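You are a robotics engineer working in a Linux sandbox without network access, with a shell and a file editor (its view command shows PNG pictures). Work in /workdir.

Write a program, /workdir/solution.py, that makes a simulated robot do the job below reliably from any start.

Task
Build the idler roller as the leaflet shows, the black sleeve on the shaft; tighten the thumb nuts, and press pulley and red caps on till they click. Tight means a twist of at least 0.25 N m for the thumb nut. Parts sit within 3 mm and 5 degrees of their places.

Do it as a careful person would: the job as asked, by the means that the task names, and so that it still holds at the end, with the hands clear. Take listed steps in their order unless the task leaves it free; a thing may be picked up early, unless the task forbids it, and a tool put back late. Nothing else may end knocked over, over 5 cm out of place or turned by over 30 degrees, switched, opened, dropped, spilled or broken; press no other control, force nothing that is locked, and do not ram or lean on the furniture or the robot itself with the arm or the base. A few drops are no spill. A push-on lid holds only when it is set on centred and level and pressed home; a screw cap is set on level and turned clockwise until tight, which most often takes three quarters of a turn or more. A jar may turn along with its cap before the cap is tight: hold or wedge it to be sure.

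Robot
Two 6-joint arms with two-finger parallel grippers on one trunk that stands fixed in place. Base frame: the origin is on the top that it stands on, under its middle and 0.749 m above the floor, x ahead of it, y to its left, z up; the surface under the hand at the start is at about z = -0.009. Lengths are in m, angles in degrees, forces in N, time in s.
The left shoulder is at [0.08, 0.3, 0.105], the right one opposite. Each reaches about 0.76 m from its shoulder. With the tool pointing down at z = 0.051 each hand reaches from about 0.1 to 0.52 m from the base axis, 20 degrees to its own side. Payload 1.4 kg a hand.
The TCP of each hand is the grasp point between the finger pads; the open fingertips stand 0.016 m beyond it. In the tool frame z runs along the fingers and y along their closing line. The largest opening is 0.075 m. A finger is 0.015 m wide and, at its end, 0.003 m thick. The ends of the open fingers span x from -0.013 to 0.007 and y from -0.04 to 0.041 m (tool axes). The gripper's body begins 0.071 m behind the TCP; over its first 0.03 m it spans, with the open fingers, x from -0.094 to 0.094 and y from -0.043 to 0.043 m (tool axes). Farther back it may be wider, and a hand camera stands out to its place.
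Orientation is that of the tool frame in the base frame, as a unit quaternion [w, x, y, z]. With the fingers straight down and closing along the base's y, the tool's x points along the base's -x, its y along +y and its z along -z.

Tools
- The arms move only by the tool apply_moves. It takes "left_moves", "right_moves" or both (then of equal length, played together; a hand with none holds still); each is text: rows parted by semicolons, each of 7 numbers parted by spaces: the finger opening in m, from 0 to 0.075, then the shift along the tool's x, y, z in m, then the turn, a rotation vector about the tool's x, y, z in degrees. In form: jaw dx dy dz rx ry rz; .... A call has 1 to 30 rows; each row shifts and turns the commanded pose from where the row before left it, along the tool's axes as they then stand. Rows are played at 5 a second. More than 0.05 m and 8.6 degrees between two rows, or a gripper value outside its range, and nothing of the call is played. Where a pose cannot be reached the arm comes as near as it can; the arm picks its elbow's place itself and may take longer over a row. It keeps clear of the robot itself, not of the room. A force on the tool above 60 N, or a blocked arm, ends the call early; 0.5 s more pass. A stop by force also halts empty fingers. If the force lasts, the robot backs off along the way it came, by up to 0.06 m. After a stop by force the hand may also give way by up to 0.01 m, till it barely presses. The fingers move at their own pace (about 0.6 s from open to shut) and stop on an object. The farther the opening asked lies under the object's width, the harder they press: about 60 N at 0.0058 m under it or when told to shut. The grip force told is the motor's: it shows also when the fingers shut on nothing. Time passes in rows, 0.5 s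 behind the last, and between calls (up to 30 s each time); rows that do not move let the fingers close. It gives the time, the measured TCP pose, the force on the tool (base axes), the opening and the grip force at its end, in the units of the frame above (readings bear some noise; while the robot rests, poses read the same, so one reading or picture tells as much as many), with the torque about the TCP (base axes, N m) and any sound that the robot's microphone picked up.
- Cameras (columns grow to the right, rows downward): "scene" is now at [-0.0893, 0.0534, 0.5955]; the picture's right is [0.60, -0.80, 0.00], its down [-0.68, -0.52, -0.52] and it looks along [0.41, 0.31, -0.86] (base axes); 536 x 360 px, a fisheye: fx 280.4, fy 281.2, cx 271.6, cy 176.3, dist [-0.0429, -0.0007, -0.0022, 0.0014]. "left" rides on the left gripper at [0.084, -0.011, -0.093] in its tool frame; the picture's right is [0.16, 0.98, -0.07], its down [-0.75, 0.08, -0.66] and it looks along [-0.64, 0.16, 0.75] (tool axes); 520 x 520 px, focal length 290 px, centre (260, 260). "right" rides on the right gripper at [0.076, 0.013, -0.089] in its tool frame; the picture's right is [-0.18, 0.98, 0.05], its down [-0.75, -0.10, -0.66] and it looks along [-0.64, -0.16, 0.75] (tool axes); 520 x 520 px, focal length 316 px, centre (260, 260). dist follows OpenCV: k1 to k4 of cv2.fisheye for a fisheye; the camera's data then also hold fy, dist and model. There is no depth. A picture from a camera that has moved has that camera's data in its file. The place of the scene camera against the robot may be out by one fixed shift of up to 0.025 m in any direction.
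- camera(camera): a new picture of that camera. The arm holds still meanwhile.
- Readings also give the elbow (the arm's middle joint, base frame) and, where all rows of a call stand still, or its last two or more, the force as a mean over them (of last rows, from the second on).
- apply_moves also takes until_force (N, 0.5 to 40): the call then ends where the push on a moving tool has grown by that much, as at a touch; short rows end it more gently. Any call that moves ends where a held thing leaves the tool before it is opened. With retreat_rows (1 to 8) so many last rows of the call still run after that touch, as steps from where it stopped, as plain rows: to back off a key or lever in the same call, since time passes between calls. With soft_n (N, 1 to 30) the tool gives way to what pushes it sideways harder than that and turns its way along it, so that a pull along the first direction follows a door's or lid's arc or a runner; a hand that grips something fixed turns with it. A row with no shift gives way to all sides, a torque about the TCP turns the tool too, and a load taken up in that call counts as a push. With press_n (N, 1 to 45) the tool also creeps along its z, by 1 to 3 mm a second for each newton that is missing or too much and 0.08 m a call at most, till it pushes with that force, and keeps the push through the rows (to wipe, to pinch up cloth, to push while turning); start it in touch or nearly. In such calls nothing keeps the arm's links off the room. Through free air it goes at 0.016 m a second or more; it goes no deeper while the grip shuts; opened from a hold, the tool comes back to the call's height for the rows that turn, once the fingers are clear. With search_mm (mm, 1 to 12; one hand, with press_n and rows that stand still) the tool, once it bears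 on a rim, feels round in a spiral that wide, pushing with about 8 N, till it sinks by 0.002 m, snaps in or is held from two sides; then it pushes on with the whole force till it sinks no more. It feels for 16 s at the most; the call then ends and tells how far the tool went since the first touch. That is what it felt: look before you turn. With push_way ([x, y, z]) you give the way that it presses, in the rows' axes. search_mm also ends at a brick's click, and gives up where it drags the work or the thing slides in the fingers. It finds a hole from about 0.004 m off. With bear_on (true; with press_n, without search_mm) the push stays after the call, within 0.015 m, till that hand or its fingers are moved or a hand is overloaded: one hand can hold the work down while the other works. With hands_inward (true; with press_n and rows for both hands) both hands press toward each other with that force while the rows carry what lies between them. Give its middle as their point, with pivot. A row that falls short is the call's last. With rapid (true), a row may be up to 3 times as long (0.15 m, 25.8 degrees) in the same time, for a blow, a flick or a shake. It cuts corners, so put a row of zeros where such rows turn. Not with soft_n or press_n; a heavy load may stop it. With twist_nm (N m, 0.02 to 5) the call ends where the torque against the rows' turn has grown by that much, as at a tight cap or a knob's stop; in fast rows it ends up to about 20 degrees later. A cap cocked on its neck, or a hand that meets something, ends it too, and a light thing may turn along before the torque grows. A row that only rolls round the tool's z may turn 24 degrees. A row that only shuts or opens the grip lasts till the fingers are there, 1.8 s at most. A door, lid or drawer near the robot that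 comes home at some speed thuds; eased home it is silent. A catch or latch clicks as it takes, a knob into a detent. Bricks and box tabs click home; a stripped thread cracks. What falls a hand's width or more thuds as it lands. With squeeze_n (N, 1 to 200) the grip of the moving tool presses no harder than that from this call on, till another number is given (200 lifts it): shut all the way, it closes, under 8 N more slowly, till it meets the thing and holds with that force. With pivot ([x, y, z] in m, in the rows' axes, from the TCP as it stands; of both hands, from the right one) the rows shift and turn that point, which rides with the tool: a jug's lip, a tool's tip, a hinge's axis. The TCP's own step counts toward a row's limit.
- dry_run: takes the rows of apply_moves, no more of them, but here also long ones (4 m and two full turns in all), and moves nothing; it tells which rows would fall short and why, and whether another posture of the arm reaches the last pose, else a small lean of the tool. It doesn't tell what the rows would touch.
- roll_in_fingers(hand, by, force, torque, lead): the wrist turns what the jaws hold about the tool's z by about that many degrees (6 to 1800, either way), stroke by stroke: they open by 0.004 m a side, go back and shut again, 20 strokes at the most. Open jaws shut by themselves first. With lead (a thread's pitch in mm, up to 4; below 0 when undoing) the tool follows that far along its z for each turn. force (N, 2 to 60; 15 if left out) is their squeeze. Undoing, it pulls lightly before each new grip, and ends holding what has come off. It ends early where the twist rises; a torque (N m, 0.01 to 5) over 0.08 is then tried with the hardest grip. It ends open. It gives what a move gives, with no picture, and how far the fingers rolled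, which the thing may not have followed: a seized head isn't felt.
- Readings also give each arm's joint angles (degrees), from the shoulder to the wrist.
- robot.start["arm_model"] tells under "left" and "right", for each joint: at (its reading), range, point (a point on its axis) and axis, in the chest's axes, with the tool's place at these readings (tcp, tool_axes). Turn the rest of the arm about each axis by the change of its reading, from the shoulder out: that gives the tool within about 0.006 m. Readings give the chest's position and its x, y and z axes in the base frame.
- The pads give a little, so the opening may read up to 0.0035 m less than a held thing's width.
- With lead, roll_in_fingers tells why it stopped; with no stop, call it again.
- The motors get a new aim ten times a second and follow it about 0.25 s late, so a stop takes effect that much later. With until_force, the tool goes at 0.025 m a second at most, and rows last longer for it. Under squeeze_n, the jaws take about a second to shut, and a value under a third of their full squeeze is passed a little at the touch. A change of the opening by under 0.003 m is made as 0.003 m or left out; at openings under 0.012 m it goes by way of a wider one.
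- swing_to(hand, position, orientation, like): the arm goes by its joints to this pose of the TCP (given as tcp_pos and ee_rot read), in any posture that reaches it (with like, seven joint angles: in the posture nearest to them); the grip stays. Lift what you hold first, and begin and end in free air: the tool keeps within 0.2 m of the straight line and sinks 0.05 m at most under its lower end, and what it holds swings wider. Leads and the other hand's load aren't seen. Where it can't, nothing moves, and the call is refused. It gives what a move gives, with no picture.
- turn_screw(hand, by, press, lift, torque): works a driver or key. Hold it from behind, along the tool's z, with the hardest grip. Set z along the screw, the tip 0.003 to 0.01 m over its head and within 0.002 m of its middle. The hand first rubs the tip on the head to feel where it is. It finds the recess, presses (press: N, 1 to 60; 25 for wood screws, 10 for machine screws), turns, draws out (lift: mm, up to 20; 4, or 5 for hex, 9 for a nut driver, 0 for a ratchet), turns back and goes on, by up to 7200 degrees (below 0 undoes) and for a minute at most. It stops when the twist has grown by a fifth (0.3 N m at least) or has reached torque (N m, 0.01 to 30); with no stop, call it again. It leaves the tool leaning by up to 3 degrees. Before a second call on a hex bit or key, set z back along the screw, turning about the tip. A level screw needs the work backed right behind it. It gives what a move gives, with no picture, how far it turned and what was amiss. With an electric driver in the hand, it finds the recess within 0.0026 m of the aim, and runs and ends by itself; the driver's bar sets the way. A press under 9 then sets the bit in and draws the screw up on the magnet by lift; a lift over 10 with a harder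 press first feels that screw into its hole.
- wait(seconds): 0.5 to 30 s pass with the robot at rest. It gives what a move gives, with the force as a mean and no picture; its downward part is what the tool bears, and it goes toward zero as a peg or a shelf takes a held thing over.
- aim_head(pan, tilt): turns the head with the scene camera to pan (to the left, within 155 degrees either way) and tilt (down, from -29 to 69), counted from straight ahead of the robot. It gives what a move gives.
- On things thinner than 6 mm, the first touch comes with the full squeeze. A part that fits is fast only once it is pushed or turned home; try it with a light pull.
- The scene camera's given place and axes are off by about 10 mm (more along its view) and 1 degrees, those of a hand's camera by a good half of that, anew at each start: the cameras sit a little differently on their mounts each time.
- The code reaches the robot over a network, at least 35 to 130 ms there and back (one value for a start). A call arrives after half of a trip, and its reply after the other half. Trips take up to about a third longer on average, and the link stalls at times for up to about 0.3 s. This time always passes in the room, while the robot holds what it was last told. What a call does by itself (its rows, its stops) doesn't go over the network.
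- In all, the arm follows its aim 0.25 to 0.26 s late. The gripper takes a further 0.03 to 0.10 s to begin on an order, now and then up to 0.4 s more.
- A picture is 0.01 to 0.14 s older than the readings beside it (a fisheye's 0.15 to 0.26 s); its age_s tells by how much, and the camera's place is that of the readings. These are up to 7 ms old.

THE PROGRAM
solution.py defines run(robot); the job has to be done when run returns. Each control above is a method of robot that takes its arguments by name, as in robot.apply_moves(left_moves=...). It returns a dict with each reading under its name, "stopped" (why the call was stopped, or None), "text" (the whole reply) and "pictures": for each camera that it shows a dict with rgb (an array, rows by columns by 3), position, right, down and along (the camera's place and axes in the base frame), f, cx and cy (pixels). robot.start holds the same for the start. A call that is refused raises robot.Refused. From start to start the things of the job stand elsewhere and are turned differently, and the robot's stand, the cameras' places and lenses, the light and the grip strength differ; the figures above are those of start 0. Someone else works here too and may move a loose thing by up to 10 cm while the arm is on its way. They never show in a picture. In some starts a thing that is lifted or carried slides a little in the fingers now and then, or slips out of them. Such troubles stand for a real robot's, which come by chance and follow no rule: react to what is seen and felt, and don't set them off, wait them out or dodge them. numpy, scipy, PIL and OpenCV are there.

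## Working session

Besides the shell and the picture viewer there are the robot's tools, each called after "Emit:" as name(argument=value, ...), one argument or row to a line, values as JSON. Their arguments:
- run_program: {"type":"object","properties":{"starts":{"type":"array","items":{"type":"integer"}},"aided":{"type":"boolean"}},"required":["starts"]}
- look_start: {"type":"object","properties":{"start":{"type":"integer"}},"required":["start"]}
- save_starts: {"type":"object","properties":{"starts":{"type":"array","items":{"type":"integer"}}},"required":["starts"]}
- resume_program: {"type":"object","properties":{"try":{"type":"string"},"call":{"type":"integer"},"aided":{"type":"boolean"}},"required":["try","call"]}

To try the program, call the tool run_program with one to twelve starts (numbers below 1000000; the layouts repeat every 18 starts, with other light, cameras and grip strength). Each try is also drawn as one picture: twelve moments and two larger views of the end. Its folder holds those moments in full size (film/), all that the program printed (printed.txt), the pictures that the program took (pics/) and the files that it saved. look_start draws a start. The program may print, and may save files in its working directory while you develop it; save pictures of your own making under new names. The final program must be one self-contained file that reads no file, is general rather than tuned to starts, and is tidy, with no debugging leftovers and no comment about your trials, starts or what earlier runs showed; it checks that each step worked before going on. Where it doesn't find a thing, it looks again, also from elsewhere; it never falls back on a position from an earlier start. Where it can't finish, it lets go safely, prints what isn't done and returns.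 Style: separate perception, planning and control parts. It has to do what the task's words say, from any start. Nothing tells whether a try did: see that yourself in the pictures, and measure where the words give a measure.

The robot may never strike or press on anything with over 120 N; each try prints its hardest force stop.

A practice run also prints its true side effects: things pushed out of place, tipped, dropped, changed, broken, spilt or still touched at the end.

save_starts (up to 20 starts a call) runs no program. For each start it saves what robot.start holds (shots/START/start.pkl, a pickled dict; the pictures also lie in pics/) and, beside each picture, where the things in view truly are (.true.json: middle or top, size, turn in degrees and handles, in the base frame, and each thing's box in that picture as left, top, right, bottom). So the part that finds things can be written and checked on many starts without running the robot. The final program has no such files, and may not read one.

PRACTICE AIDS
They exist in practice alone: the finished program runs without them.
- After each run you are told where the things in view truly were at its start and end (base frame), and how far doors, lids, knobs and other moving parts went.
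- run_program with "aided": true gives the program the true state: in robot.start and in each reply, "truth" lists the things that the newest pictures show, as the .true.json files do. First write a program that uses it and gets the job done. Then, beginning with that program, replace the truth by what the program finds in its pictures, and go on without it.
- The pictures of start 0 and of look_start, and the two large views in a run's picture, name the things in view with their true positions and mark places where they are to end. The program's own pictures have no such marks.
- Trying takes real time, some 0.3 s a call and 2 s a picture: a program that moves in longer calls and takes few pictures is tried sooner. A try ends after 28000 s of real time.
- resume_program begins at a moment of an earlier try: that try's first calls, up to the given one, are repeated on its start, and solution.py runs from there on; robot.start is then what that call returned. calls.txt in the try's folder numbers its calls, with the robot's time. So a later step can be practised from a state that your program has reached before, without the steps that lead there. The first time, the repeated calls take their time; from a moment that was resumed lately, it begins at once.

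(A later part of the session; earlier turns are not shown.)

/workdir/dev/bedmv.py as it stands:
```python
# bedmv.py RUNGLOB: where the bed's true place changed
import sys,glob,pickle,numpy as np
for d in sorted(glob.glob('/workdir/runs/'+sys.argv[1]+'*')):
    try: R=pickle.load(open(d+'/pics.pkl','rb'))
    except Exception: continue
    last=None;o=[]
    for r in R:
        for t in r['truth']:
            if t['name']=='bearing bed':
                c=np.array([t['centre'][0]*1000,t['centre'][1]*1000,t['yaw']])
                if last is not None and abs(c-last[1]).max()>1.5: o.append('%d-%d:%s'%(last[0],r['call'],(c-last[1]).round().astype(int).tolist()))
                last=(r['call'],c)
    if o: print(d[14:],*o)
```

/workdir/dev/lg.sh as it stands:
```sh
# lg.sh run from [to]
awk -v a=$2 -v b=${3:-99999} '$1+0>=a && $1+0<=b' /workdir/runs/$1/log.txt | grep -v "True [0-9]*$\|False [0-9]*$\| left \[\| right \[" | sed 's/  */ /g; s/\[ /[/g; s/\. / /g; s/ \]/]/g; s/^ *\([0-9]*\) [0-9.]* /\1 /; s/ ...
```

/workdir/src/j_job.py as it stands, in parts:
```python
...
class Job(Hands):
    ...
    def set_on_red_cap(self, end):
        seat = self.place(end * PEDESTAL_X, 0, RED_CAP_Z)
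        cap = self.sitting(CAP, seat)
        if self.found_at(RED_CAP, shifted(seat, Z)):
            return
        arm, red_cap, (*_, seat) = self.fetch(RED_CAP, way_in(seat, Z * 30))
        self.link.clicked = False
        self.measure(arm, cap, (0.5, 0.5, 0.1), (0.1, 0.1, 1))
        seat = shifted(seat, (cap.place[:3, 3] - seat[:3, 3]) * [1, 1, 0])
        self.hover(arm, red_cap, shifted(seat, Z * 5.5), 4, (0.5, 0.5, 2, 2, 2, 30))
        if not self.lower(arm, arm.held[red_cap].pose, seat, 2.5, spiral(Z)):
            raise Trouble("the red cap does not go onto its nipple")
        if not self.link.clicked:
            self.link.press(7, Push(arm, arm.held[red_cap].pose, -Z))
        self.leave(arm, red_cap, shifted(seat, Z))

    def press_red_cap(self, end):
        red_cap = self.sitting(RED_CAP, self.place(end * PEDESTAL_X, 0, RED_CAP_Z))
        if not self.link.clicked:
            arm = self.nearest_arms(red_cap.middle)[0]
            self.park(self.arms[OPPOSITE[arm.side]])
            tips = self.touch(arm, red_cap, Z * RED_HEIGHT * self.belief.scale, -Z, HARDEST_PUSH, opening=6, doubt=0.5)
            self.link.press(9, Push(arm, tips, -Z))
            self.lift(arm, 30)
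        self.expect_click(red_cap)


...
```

```bash
cd /workdir && cat dev/mv.py; python dev/mv.py 055_start76 1230 1241 r 1; python dev/mv.py 055_start76 1255 1266 l 1; for s in 77:1335:1480 78:1400:1470 79:1470:1545 81:1770:1840; do IFS=: read a b c <<< "$s"; echo == $a; W=100 sh dev/lg.sh 055_start$a $b $c | grep "ramp\|PRINT\|heard" | awk '{ if ($2=="ramp") {gsub(/[\[\](),]/,""); printf "%s %s %s %s F%s/%s; ", $1,$4,$5,$6,$9,$12} else print }'; done
```

```text
# mv.py run from to [side] [every]: lag, tip on the bed, force after each move
import sys;A=sys.argv[1:]
exec(open('/workdir/dev/lib.py').read());use('a',globals())
M=[m for m in load(A[0],'moves.pkl') if int(A[1])<=m['call']<=int(A[2]) and (len(A)<4 or m['side'][0] in A[3])]
f=lambda v,n=1:' '.join('%.*f'%(n,x) for x in v)
for i,m in enumerate(M[::int(A[4]) if len(A)>4 else 1]):
    print(m['call'],m['side'][0],m['name'][0]+m['text'],'tip',f(apply(inv(m['bed'])@m['tool'],[1,0,15])),'| lag',f(m['aim']-m['motors']),'| F',f(m['force'],0),'| q '+f(m['joints'],0) if i==0 else '')
1230 r aJ tip 58.7 2.2 61.9 | lag -0.5 2.1 0.7 -0.5 -0.6 -0.7 | F -0 0 4 | q 48 35 -21 -18 -8 -48
1231 r aJ tip 59.2 1.9 57.5 | lag -0.0 1.6 0.6 -0.2 -0.0 0.1 | F -1 -1 3 
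1232 r aJ tip 59.3 1.9 57.4 | lag -0.0 2.0 0.9 -0.7 -0.0 0.1 | F -0 -1 5 
1233 r aJ tip 59.4 1.9 57.2 | lag -0.0 2.8 1.5 -0.7 0.0 0.1 | F -0 1 8 
1234 r aJ tip 59.6 1.7 56.6 | lag -0.1 3.6 2.1 -0.8 0.0 0.1 | F -0 -0 11 
1235 r aJ tip 59.7 1.7 56.4 | lag -0.1 4.5 2.7 -0.8 -0.0 0.0 | F -0 0 15 
1236 r aJ tip 59.9 1.8 56.2 | lag -0.1 5.4 3.2 -0.9 0.0 -0.0 | F 0 -0 17 
1237 r aJ tip 60.2 2.0 55.9 | lag -0.1 6.2 3.8 -1.0 0.1 -0.1 | F -0 -0 22 
1238 r aJ tip 60.9 1.6 54.9 | lag -0.0 7.0 4.2 -1.2 0.2 -0.1 | F -1 -1 24 
1239 r aJ tip 61.8 0.9 53.3 | lag 0.0 7.8 4.6 -1.4 0.1 -0.2 | F -0 -1 28 
1240 r aJ tip 62.2 0.6 49.6 | lag 0.0 8.2 5.1 -1.8 0.3 -0.2 | F -0 -1 29 
1241 r aJ tip 59.1 2.2 57.7 | lag -0.0 -0.2 -0.3 0.1 -0.1 0.1 | F -1 -1 2 
1255 l aJ tip 58.7 1.0 72.0 | lag -0.4 1.2 0.5 -0.9 -1.0 0.7 | F -1 1 1 | q -48 28 -12 -24 0 4
1256 l aJ tip 59.0 1.3 70.9 | lag -0.0 1.8 0.9 -0.8 0.0 -0.0 | F -1 -0 4 
1257 l aJ tip 58.8 1.1 70.4 | lag 0.1 2.5 1.3 -1.0 -0.0 -0.0 | F 0 -0 6 
1258 l aJ tip 58.8 1.1 69.9 | lag 0.0 3.3 1.8 -1.2 0.1 -0.0 | F 2 0 10 
1259 l aJ tip 58.7 1.1 69.2 | lag 0.1 3.9 2.3 -1.4 0.1 -0.0 | F 0 -0 12 
1260 l aJ tip 58.6 0.9 68.9 | lag 0.1 4.7 2.8 -1.7 0.1 -0.0 | F 0 -2 17 
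1261 l aJ tip 58.6 1.0 68.2 | lag 0.1 5.3 3.3 -1.9 0.1 -0.0 | F -0 0 20 
1262 l aJ tip 58.3 0.6 67.7 | lag 0.0 6.1 3.7 -2.2 0.2 0.0 | F -1 1 23 
1263 l aJ tip 57.3 -0.5 66.0 | lag 0.1 6.8 3.9 -2.5 0.2 0.0 | F -0 -0 24 
1264 l aJ tip 57.1 -0.6 64.5 | lag 0.1 7.4 4.4 -3.1 0.2 0.0 | F -0 2 27 
1265 l aJ tip 57.2 -0.9 62.2 | lag 0.1 7.8 4.8 -3.5 0.3 0.1 | F 0 -0 28 
1266 l aJ tip 59.2 1.1 71.2 | lag 0.0 -0.3 -0.3 0.1 0.1 -0.1 | F 1 0 3 
== 77
1350 54.1 2.3 66.1 F3./2.; 1351 54.0 2.2 65.8 F6./2.; 1352 54.0 2.2 65.5 F10./2.; 1353 54.0 2.1 65.1 F12./2.; 1354 53.8 1.7 64.6 F16./2.; 1355 53.8 1.6 64.2 F19./2.; 1356 53.7 1.4 63.7 F23./2.; 1357 52.8 -0.3 62.1 F25./1.; 1358 52.7 -0.6 60.3 F27./2.; 1359 52.6 -0.9 58.1 F30./1.; 1360 54.2 2.3 65.9 F-0./2.; 1361 PRINT Trouble with pressing the right red cap home: the red cap did not click.
1378 53.6 1.6 65.7 F4./1.; 1379 53.6 1.5 65.5 F6./2.; 1380 53.5 1.5 64.9 F11./2.; 1381 53.4 1.4 64.7 F13./2.; 1382 53.4 1.4 64.3 F15./2.; 1383 53.3 1.1 64.0 F20./2.; 1384 53.0 0.6 63.4 F23./1.; 1385 52.6 -0.5 62.1 F25./2.; 1386 52.4 -0.9 59.5 F27./2.; 1387 52.2 -0.8 58.4 F29./1.; 1388 53.6 2.2 65.6 F1./1.; 1389 PRINT Trouble with pressing the right red cap home: the red cap did not click.
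1406 55.6 1.1 65.1 F4./1.; 1407 55.6 1.1 65.0 F6./2.; 1408 55.6 1.1 64.8 F10./2.; 1409 55.6 1.0 64.6 F13./1.; 1410 55.5 0.9 64.0 F17./2.; 1411 55.5 0.8 63.8 F20./2.; 1412 55.1 -0.4 62.8 F23./1.; 1413 54.9 -0.9 61.4 F25./2.; 1414 54.4 -1.6 58.8 F27./2.; 1415 54.1 -2.1 57.7 F30./1.; 1416 55.7 1.4 65.4 F1./1.; 1417 PRINT Trouble with pressing the right red cap home: the red cap did not click.
1435 50.9 0.6 67.0 F4./2.; 1436 50.9 0.5 66.6 F8./1.; 1437 50.9 0.5 66.2 F10./2.; 1438 50.8 0.4 65.9 F13./0.; 1439 50.8 0.4 65.5 F17./2.; 1440 50.7 0.2 64.8 F20./3.; 1441 50.3 -0.6 63.7 F22./2.; 1442 50.1 -1.0 60.3 F24./1.; 1443 49.6 -1.9 59.3 F28./2.; 1444 49.6 -2.0 59.1 F30./1.; 1445 49.7 -1.9 58.8 F33./2.; 1446 51.0 0.5 67.0 F2./1.; 1447 PRINT Trouble with pressing the right red cap home: the red cap did not click.
1462 57.4 -1.9 66.4 F4./1.; 1463 57.4 -1.9 66.2 F7./1.; 1464 57.3 -2.0 65.8 F10./1.; 1465 57.3 -2.1 65.6 F13./1.; 1466 57.1 -2.4 64.9 F17./1.; 1467 57.1 -2.4 64.6 F19./1.; 1468 56.4 -3.9 63.0 F24./2.; 1469 56.2 -4.2 60.7 F24./1.; 1470 56.1 -4.3 59.2 F28./2.; 1471 55.9 -4.4 58.6 F29./2.; 1472 >> apply_moves {} heard: snap
1472 55.9 -4.5 58.0 F32./0.; 1473 57.3 -1.8 65.7 F0./1.; == 78
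1412 -53.1 -1.6 53.0 F4./1.; 1413 -53.2 -1.6 52.6 F7./0.; 1414 -53.2 -1.7 52.4 F11./2.; 1415 -53.2 -1.7 51.8 F13./2.; 1416 -53.2 -1.6 51.4 F18./1.; 1417 -53.2 -1.8 50.8 F19./1.; 1418 -53.4 -2.7 49.4 F24./1.; 1419 -53.5 -3.2 48.6 F25./2.; 1420 -53.5 -3.3 47.9 F28./0.; 1421 -53.6 -3.7 45.0 F31./1.; 1422 -53.2 -1.6 53.7 F3./1.; 1434 -53.7 0.2 64.7 F3./2.; 1435 -53.7 0.1 64.3 F5./2.; 1436 -53.7 0.2 63.6 F9./1.; 1437 -53.7 0.2 63.2 F12./1.; 1438 -53.8 0.0 62.7 F16./1.; 1439 -53.5 -0.2 62.3 F19./1.; 1440 -53.6 -0.6 60.9 F21./0.; 1441 -53.6 -0.6 60.4 F24./1.; 1442 -53.8 -2.2 58.0 F26./1.; 1443 -54.0 -2.7 54.6 F28./1.; 1444 -53.2 0.9 65.7 F2./1.; 1445 PRINT Trouble with pressing the left red cap home: the red cap did not click.
1459 -53.6 1.8 65.4 F3./1.; 1460 -53.6 1.9 64.8 F8./1.; 1461 -53.7 1.7 64.1 F9./0.; 1462 -53.7 1.4 63.5 F12./1.; 1463 -53.7 1.3 63.0 F18./2.; 1464 -53.8 1.1 62.5 F21./0.; 1465 -53.8 1.0 61.7 F22./1.; 1466 -54.0 -0.6 60.1 F25./2.; 1467 -54.0 -0.8 58.5 F27./1.; 1468 -54.1 -1.2 55.4 F29./1.; 1469 -53.6 2.1 66.0 F3./1.; 1470 PRINT Trouble with pressing the left red cap home: the red cap did not click.
== 79
1479 53.6 1.5 52.6 F2./5.; 1480 53.5 1.1 52.1 F1./6.; 1481 53.4 0.8 51.4 F3./10.; 1482 53.5 0.5 50.9 F1./12.; 1483 53.4 0.2 50.2 F2./16.; 1484 53.5 -0.2 49.3 F2./20.; 1485 53.9 -0.7 48.0 F1./23.; 1486 54.7 -1.0 44.8 F2./24.; 1487 53.0 1.8 53.6 F1./3.; 1503 52.8 0.6 65.1 F3./1.; 1504 52.8 0.6 64.7 F6./1.; 1505 52.7 0.4 64.2 F11./2.; 1506 52.6 0.3 64.1 F14./1.; 1507 52.5 0.2 63.6 F16./2.; 1508 52.3 -0.2 63.1 F21./2.; 1509 52.1 -0.5 62.5 F23./1.; 1510 51.7 -1.0 61.5 F25./2.; 1511 51.0 -2.0 58.1 F28./1.; 1512 50.9 -2.2 56.9 F29./2.; 1513 52.9 0.8 65.0 F3./2.; 1514 PRINT Trouble with pressing the right red cap home: the red cap did not click.
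1531 54.2 -0.9 64.7 F3./2.; 1532 54.2 -0.9 64.4 F7./2.; 1533 54.0 -1.1 64.1 F10./2.; 1534 54.0 -1.2 63.6 F12./3.; 1535 53.9 -1.3 63.4 F16./1.; 1536 53.9 -1.3 62.7 F20./1.; 1537 53.4 -2.0 61.9 F23./1.; 1538 53.2 -2.2 61.2 F26./2.; 1539 52.3 -3.4 58.3 F28./2.; 1540 52.2 -3.6 56.9 F31./2.; 1541 54.0 -0.7 64.7 F2./1.; 1542 PRINT Trouble with pressing the right red cap home: the red cap did not click.
== 81
1780 52.7 -1.9 54.5 F6./0.; 1781 52.7 -2.0 54.1 F7./1.; 1782 52.7 -2.1 53.8 F12./2.; 1783 52.7 -2.2 53.6 F12./0.; 1784 52.7 -2.2 53.1 F16./0.; 1785 52.6 -2.3 52.9 F19./1.; 1786 52.6 -2.4 52.4 F22./1.; 1787 52.6 -2.7 51.8 F25./1.; 1788 52.4 -4.1 49.6 F27./0.; 1789 52.3 -4.7 47.0 F29./1.; 1790 52.7 -2.1 54.8 F4./1.; 1803 52.7 0.9 63.6 F5./0.; 1804 52.7 0.8 63.1 F6./1.; 1805 52.6 0.6 62.8 F9./1.; 1806 52.6 0.5 62.4 F12./1.; 1807 52.6 0.4 61.9 F16./2.; 1808 52.6 0.4 61.6 F21./1.; 1809 52.6 0.3 61.2 F22./1.; 1810 52.6 0.1 60.7 F25./1.; 1811 52.3 -1.9 57.3 F27./2.; 1812 52.4 -2.1 55.7 F28./0.; 1813 52.8 1.6 64.0 F1./1.; 1814 PRINT Trouble with pressing the right red cap home: the red cap did not click.
1829 53.9 2.1 64.4 F4./-0.; 1830 53.9 2.2 63.8 F6./1.; 1831 53.9 1.7 63.4 F9./1.; 1832 53.8 1.6 63.2 F12./1.; 1833 54.0 1.4 62.6 F16./0.; 1834 54.0 1.3 62.3 F18./1.; 1835 54.0 1.1 61.5 F23./-1.; 1836 54.0 -0.3 60.3 F25./1.; 1837 53.8 -1.3 56.7 F28./1.; 1838 54.5 2.0 64.6 F2./0.; 1839 PRINT Trouble with pressing the right red cap home: the red cap did not click.
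```

```bash
cd /workdir && sed -i 's/self.link.press(7, Push/self.link.press(15, Push/; s/self.link.press(9, Push/self.link.press(20, Push/' src/j_job.py && W=150 sh dev/lg.sh 055_start75 541 594; python dev/mv.py 055_start75 545 562 r 1; python dev/show.py 055_start75 3 440 546 549 551 577 580 582
```

```text
541 bed s0.77 v0.29 [-0.3 0.7 0.5 0.3 0.1 0.1] m3
541 bearing cap s0.78 v0.91 [-0.6 0 1.6 0.2 0.2 -0.2] m1
541 measure True bearing cap [52.6 -0.6 34.3]
541 TRUTH bearing cap [53.5 0.5 45] 97.0 0 belief [52.7 -0.5 46]
541 == RESULT 9 True she[-51.5 -0.7 25]/0 she[53.5 0.5 25]/0 she[53.5 0.5 39]/180 she[-52.5 -0.6 39]/180 sha[5 -0.6 32]/90 sle[1 -0.1 32]/90 cap[53.5 
541 == CHECKPOINT the right bearing cap cpu 58.09
541 == STEP 10 the left bearing cap
544 bearing cap s0.83 v1.00 [-0.6 -0.1 0.1 0 0.1 -0.3] m0
545 bearing cap s0.83 v1.00 [-0 -0 0 0 0.1 -0] m0
547 bearing cap s0.82 v1.00 [0.1 -0.1 -0.1 -0.1 0.1 0.3] m1
547 settle True 0 [-0.4 1 -0.4 -0.2 0.1 -0.1]
549 bearing cap s0.82 v1.00 [0.6 0.3 -0.4 -0 -0.1 0.1] m2
552 settle False 3 [2.3 -1.5 6.9 0.7 -0.2 0.1]
557 settle False 3 [2.2 -0.1 4.3 1.1 -0.5 -0.3]
562 settle False 3 [1.6 2.4 2.9 -0.3 0.2 -0.1]
562 PRINT Trouble with the left bearing cap: the fingers do not get round the bearing cap.
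562 at take:2324 < fetch:2376 < set_on_cap:2758 < persist:2542
570 bed s0.69 v0.61 [1.3 -0.3 0.3 -0.1 -0.2 0.1] m1
570 FOUND_AT bearing cap False
574 bearing cap s0.87 v1.00 [2 1.5 0.7 -0.2 -0.1 -0.3] m1
575 bearing cap s0.88 v1.00 [0.1 -0 0.3 -0.2 -0 -0.1] m0
577 bearing cap s0.86 v1.00 [-0.4 -0.1 -0.3 -0 0 0.2] m1
578 settle True 1 [1.9 0.4 -2 0.1 -0.1 0.3]
580 bearing cap s0.87 v1.00 [0.2 0 0.4 -0.1 0.1 0.1] m0
583 settle False 3 [-6.6 -1.7 6.5 -0.2 -1.7 -0.1]
588 settle False 3 [-4.7 -0.1 5.4 -0.9 -2.1 0.3]
593 settle False 3 [-4.8 2.3 2.7 -1.9 -2.2 -0.9]
593 PRINT Trouble with the left bearing cap: the fingers do not get round the bearing cap.
593 at take:2324 < fetch:2376 < set_on_cap:2758 < persist:2542
546 r aJ tip 233.5 68.8 31.9 | lag 0.5 0.9 0.6 -0.7 -0.6 -0.7 | F -0 -0 2 | q 25 5 30 -63 13 24
548 r aJ tip 234.3 66.2 14.0 | lag 0.5 1.9 1.9 -3.6 -0.7 -0.6 | F -2 -2 10 
550 r aJ tip 233.9 66.0 13.8 | lag 0.5 3.3 1.9 -3.9 0.9 0.6 | F -4 -4 13 
551 r aJ tip 232.8 65.7 13.2 | lag 0.7 4.0 1.9 -4.1 0.6 0.5 | F -5 -6 17 
552 r aJ tip 232.7 66.0 12.9 | lag 0.7 4.5 1.9 -4.2 -1.1 0.5 | F -7 -7 21 
553 r aJ tip 233.1 66.4 14.2 | lag 0.2 0.1 -0.2 -0.3 -0.1 -0.0 | F -2 -2 4 
554 r aJ tip 233.3 66.7 15.0 | lag 0.3 -1.6 -0.2 -0.3 -0.0 0.1 | F 1 1 -2 
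555 r aJ tip 232.9 67.7 13.6 | lag 0.3 2.2 0.2 -2.6 -0.2 0.0 | F -6 -4 9 
556 r aJ tip 232.7 67.9 12.8 | lag 0.4 2.8 0.3 -3.0 -0.5 -0.0 | F -7 -5 12 
557 r aJ tip 232.6 68.3 12.6 | lag 0.4 3.2 0.4 -3.1 -0.4 0.8 | F -8 -6 14 
558 r aJ tip 232.9 68.1 13.1 | lag 0.1 -0.0 -0.2 -0.3 0.0 0.1 | F -2 -4 4 
559 r aJ tip 233.4 68.6 14.0 | lag 0.2 -1.4 -0.2 -0.3 0.0 0.1 | F 2 -0 -1 
560 r aJ tip 234.6 71.2 14.0 | lag 0.8 -0.6 0.6 -1.3 -0.7 -0.9 | F 2 -0 2 
561 r aJ tip 234.3 71.1 13.6 | lag 1.0 2.2 0.6 -1.2 -0.6 -0.8 | F -3 -3 7 
562 r aJ tip 234.1 71.2 13.3 | lag 1.2 2.6 0.6 -1.1 -0.6 -0.6 | F -3 -4 10 
```

View /workdir/v/a.png

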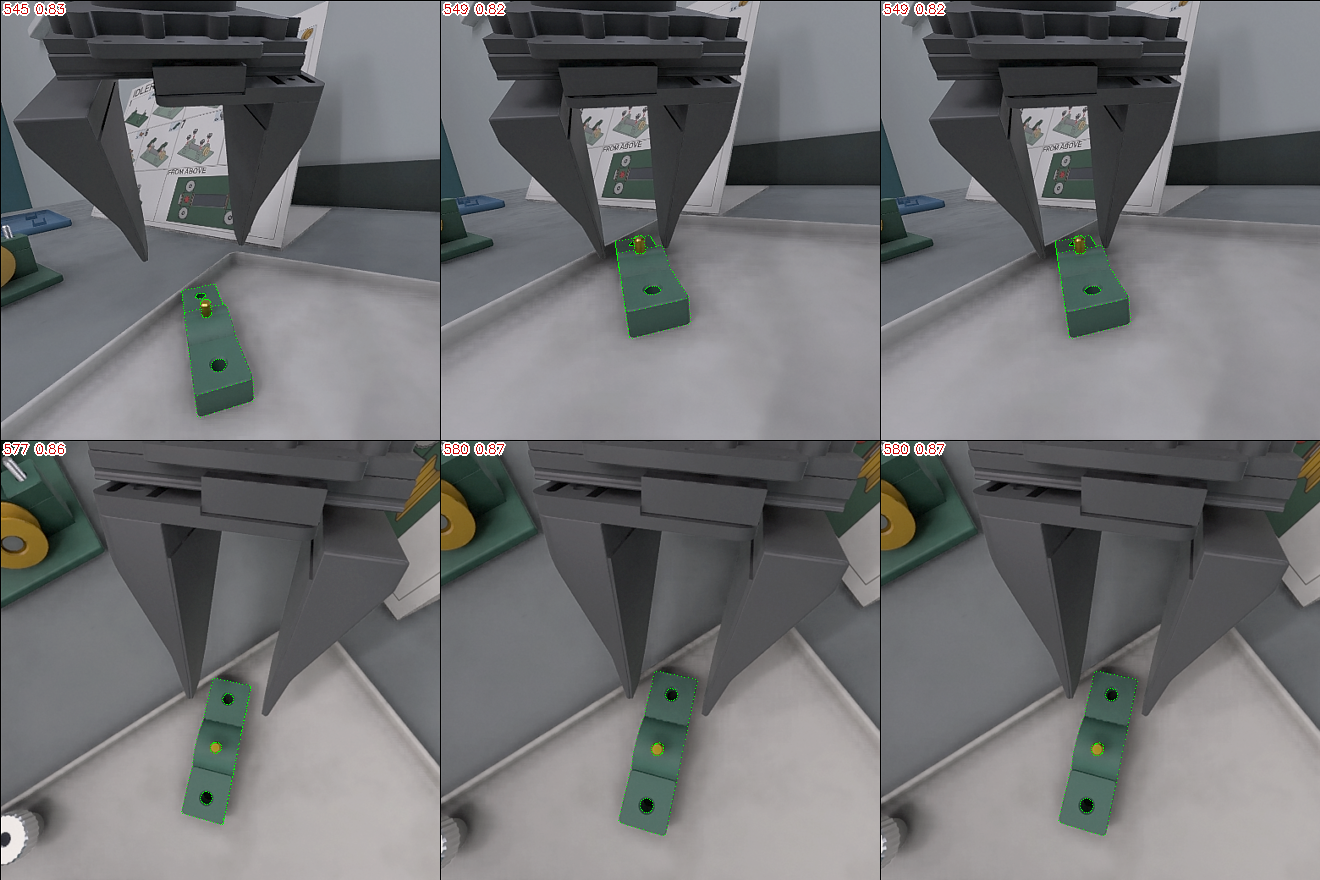

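```bash
cd /workdir && python dev/bedmv.py 055; W=150 sh dev/lg.sh 055_start77 900 945 | grep -v " bed s0.[78]"; python dev/mv.py 055_start77 912 930 lr 1
```

```text
055_start77 791-801:[-3, -1, 1] 832-845:[6, -1, -4] 1074-1086:[1, 3, -6]
900 bed s0.48 v0.32 [-0.2 0.1 0 0.1 -0 -0.2] m2
900 thumb nut s0.63 v0.73 [0 0 0 0.2 -0.1 0] m0
900 thumb nut s0.63 v0.73 [-0 0.1 0 0.3 -0.2 0] m0
900 TRUTH thumb nut [-53.7 22.7 73] 92.0 2 belief [-53.9 27.8 70.5]
902 ramp ('l', [-54.2, 26.2, 65.0]) [-1 2 4.] [1 -1 2.]
903 ramp ('l', [-54.4, 26.1, 64.8]) [0 -1 5.] [1 -2 2.]
904 ramp ('l', [-54.6, 25.7, 64.8]) [-1 -0 5.] [1 -1 2.]
905 ramp ('l', [-54.3, 25.9, 64.8]) [-2 1 3.] [1 -1 2.]
906 ramp ('l', [-54.2, 26.1, 64.8]) [-3 2 4.] [2 -2 1.]
907 ramp ('l', [-54.1, 26.5, 64.7]) [-4 2 5.] [2 -2 2.]
908 ramp ('l', [-54.6, 26.7, 64.7]) [-2 -1 5.] [2 -1 1.]
909 ramp ('l', [-54.9, 25.5, 64.9]) [0 -1 5.] [2 -2 0.]
910 ramp ('l', [-54.5, 25.4, 64.9]) [2 1 6.] [1 -1 1.]
911 ramp ('l', [-53.9, 26.2, 64.8]) [-0 1 4.] [1 -1 1.]
912 ramp ('l', [-53.8, 26.5, 64.9]) [-2 2 5.] [1 -2 1.]
913 ramp ('l', [-54.2, 27.0, 64.8]) [-5 2 3.] [1 -1 0.]
914 ramp ('l', [-54.7, 26.7, 64.6]) [-3 -2 5.] [1 -2 1.]
915 ramp ('l', [-55.3, 24.9, 64.9]) [2 -3 6.] [1 -2 1.]
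916 ramp ('l', [-54.3, 25.5, 64.7]) [2 2 5.] [1 -2 2.]
917 ramp ('l', [-52.9, 25.7, 64.9]) [-0 2 5.] [2 -1 1.]
918 ramp ('l', [-52.7, 26.5, 64.9]) [-5 2 4.] [2 -2 2.]
919 ramp ('l', [-56.1, 28.6, 64.6]) [-5 -0 4.] [2 -2 2.]
920 ramp ('l', [-60.6, 13.5, 59.2]) [-0 -1 2.] [1 -2 2.]
920 lower True [-6.5 -12.4 -3.1 -3.8 2.1 5.4]
922 twist 0.07 16 False [-0.04 0 0.07] 22.6
927 thumb nut NOT SEEN s0.10 v1.00 [0.3 -0.8 1.2 -0.1 0.3 -0] m1
927 measure False thumb nut [-54.1 26.6 52.7]
927 TRUTH thumb nut [-53.8 16.7 58] -24.0 2 belief [-54.1 26.6 62.2]
928 thumb nut NOT SEEN s0.11 v0.93 [0.4 -1.8 6.9 0 0.8 -0] m3
928 measure False thumb nut [-54.1 26.6 52.7]
928 TRUTH thumb nut [-53.8 16.7 58] -24.0 2 belief [-54.1 26.6 62.2]
928 PRINT Trouble with the far left thumb nut: the nut is not seen on its stud.
928 at screw_on_nut:2825 < persist:2542
937 thumb nut NOT SEEN s0.13 v1.00 [-2.2 -2.6 3.2 -4.8 8.2 -0] m5
937 measure False thumb nut [-54.1 26.7 48.7]
937 TRUTH thumb nut [-53.8 16.7 58] -24.0 2 belief [-54.1 26.7 58.2]
940 thumb nut NOT SEEN s0.13 v1.00 [-0.2 -1.2 1.2 -1.3 7.6 0] m2
940 measure False thumb nut [-54.1 26.7 48.7]
940 TRUTH thumb nut [-53.8 16.7 58] -24.0 2 belief [-54.1 26.7 58.2]
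940 FOUND_AT thumb nut False
912 l aJ tip -53.8 26.5 64.9 | lag -0.5 1.9 -0.3 -2.5 -1.6 0.5 | F -2 2 5 | q -23 21 1 -23 1 4
913 l aJ tip -54.2 27.0 64.8 | lag 0.3 2.1 -0.7 -3.0 1.4 -0.4 | F -5 2 3 
914 l aJ tip -54.7 26.7 64.6 | lag 0.8 1.8 0.5 -0.1 3.0 -1.1 | F -3 -2 5 
915 l aJ tip -55.3 24.9 64.9 | lag 0.4 1.5 1.7 2.0 1.1 -0.6 | F 2 -3 6 
916 l aJ tip -54.3 25.5 64.7 | lag -0.7 1.3 1.4 0.2 -3.1 0.7 | F 2 2 5 
917 l aJ tip -52.9 25.7 64.9 | lag -1.0 1.6 0.5 -1.4 -3.3 1.0 | F -0 2 5 
918 l aJ tip -52.7 26.5 64.9 | lag -0.1 1.9 -0.9 -4.4 0.1 0.1 | F -5 2 4 
919 l aJ tip -56.1 28.6 64.6 | lag 0.9 2.0 -0.5 -2.5 2.8 -1.0 | F -5 -0 4 
920 l aJ tip -60.6 13.5 59.2 | lag 0.2 0.7 0.8 0.9 -0.4 -0.5 | F -0 -1 2 
921 l aJ tip -54.9 24.6 60.5 | lag -0.3 -1.7 0.8 -1.3 1.2 -2.9 | F 2 -1 0 
922 l aJ tip -54.5 24.8 60.5 | lag 0.8 -1.7 0.9 -1.4 1.1 -2.6 | F 2 -3 1 
923 l aJ tip -54.4 24.5 60.4 | lag 0.1 -0.3 -0.3 -0.3 0.2 0.8 | F 0 -0 -0 
924 l aJ tip -54.5 24.4 60.4 | lag 0.2 -0.3 -0.4 -0.3 0.2 0.3 | F -1 0 -1 
925 l aJ tip -53.5 26.0 73.9 | lag -1.0 -2.5 2.4 -1.2 -1.0 10.6 | F 3 -2 1 
926 l aJ tip -51.3 27.1 74.1 | lag -0.4 -1.2 0.8 -0.8 -0.7 0.8 | F 4 -1 -0 
929 l aJ tip -51.9 21.4 72.7 | lag -0.3 -1.2 0.8 -0.7 -0.8 0.6 | F 3 -0 1 
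930 l aJ tip -50.3 23.4 97.4 | lag -0.1 -1.2 -1.1 0.8 -0.7 0.2 | F 1 0 -2 
```

```bash
cd /workdir && W=150 sh dev/lg.sh 055_start77 780 900 | grep -v "thumb nut s0\|settle\| grip\|ramp"; python dev/mv.py 055_start77 830 848 lr 1; python dev/show.py 055_start77 3 440 888 893 900
```

```text
782 bed s0.76 v0.37 [-0.3 -0.2 0.1 -0.1 -0 -0.1] m0
782 measure True thumb nut [54.1 -26.6 47.6]
782 TRUTH thumb nut [53 -27.4 58] -120.0 0 belief [54.1 -26.6 57.1]
786 twist 0.08 29 False [0.45 0.17 0.08] 22.6
791 bed s0.76 v0.37 [-1 -0.3 0.2 -0.1 0 -0.4] m1
791 measure True thumb nut [54.1 -26.6 47.1]
791 TRUTH thumb nut [53.5 -26.4 57] 16.0 0 belief [54.1 -26.6 56.6]
796 twist 0.08 29 False [0.49 0.45 0.08] 22.6
801 bed s0.70 v0.42 [-3 -1.5 -0.1 -0.1 0.1 0.7] m8
801 measure True thumb nut [54.1 -26.6 46.4]
801 TRUTH thumb nut [54 -26.3 56] 151.0 0 belief [54.1 -26.6 55.9]
814 twist 0.09 29 True [-0.51 -0.19 0.06] 22.6
819 bed s0.75 v0.39 [-0.6 -0.3 0.1 -0.1 0 -0.1] m0
819 measure True thumb nut [54.1 -26.6 45.8]
819 TRUTH thumb nut [54 -26.3 56] -71.0 0 belief [54.1 -26.6 55.3]
827 twist 0.65 29 True [-0.33 0.36 0.65] 22.6
832 bed s0.72 v0.38 [-0.8 -0.7 0.1 -0.1 -0 -0.2] m1
832 measure True thumb nut [54.1 -26.6 45.3]
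832 TRUTH thumb nut [54 -26.3 56] 160.0 0 belief [54.1 -26.6 54.8]
836 twist 0.81 29 True [0.17 -0.21 0.81] 22.9
840 == RESULT 12 True she[-53.1 0.3 27]/0 she[54.1 -0.2 27]/0 she[54.1 0.8 41]/180 she[-53.1 -0.7 41]/180 sha[5 0.3 34]/90 sle[1 0.1 33]/90 cap[-54.1 
840 == CHECKPOINT the near right thumb nut cpu 70.44
840 == STEP 13 the far left thumb nut
845 thumb nut NOT SEEN s0.22 v1.00 [5.1 -0.5 7 0.1 -0.1 0.2] m14
846 thumb nut NOT SEEN s0.22 v1.00 [3.8 -1.6 9.1 0.2 -0.2 0.4] m15
882 bed s0.52 v0.38 [3.1 -2.2 0.7 0 -0.3 -1.3] m12
884 bed s0.43 v0.42 [0.8 1 0.4 -0 -0.1 0.2] m9
891 bed s0.48 v0.35 [0.3 -0.1 0.2 -0.1 -0.1 -0.3] m4
898 bed s0.47 v0.32 [0.1 0 0.1 0 -0 -0.2] m1
900 bed s0.48 v0.32 [-0.2 0.1 0 0.1 -0 -0.2] m2
900 TRUTH thumb nut [-53.7 22.7 73] 92.0 2 belief [-53.9 27.8 70.5]
830 l s tip 52.5 -27.0 56.1 | lag -0.1 -0.3 -0.4 0.1 0.1 0.5 | F 1 0 -1 | q -48 22 3 -25 3 -14
831 l aJ tip 56.7 -27.5 65.4 | lag -0.5 -1.2 0.7 -0.6 -0.9 1.2 | F 2 -2 0 
833 l aJ tip 54.0 -27.0 55.0 | lag -0.4 1.0 0.5 -0.4 0.7 0.9 | F 0 1 1 
834 l aJ tip 55.0 -27.2 56.0 | lag -0.4 -1.4 0.5 -0.4 -0.9 0.8 | F 3 -2 0 
835 l aJ tip 55.1 -26.9 56.0 | lag -0.4 -1.4 0.5 -0.3 -0.9 0.7 | F 2 -1 -0 
836 l aJ tip 53.7 -25.7 54.8 | lag 0.2 3.2 0.8 -0.2 2.8 -5.7 | F -4 1 10 
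837 l aJ tip 53.8 -25.5 55.2 | lag 0.0 -0.2 -0.3 -0.0 0.2 0.1 | F 0 -1 1 
838 l aJ tip 53.9 -25.5 55.3 | lag 0.0 -0.2 -0.3 -0.0 0.2 -0.0 | F 0 -0 1 
839 l aJ tip 53.9 -25.5 55.3 | lag 0.0 -0.2 -0.3 -0.0 0.2 -0.0 | F 0 0 -0 
840 l aJ tip 54.0 -24.8 86.4 | lag -0.1 -1.0 -1.4 0.8 0.2 0.1 | F 0 1 -1 
841 l s tip 54.8 -23.6 88.3 | lag -0.1 -1.0 -1.0 0.7 0.2 0.1 | F -1 -0 -2 
842 l aJ tip -325.2 -191.2 126.6 | lag 0.6 -1.0 0.8 0.6 -0.9 -1.9 | F 2 2 1 
843 r s tip 587.9 -115.0 128.3 | lag -0.3 -0.9 1.0 0.5 0.7 -0.5 | F 1 -3 2 
844 r aJ tip 307.1 44.2 59.9 | lag -0.1 1.1 -1.2 -0.9 -0.6 0.9 | F -3 -2 -1 
848 r aJ tip 308.0 76.8 28.2 | lag -0.4 1.1 -1.2 -0.7 0.8 1.0 | F -3 -2 0 
```

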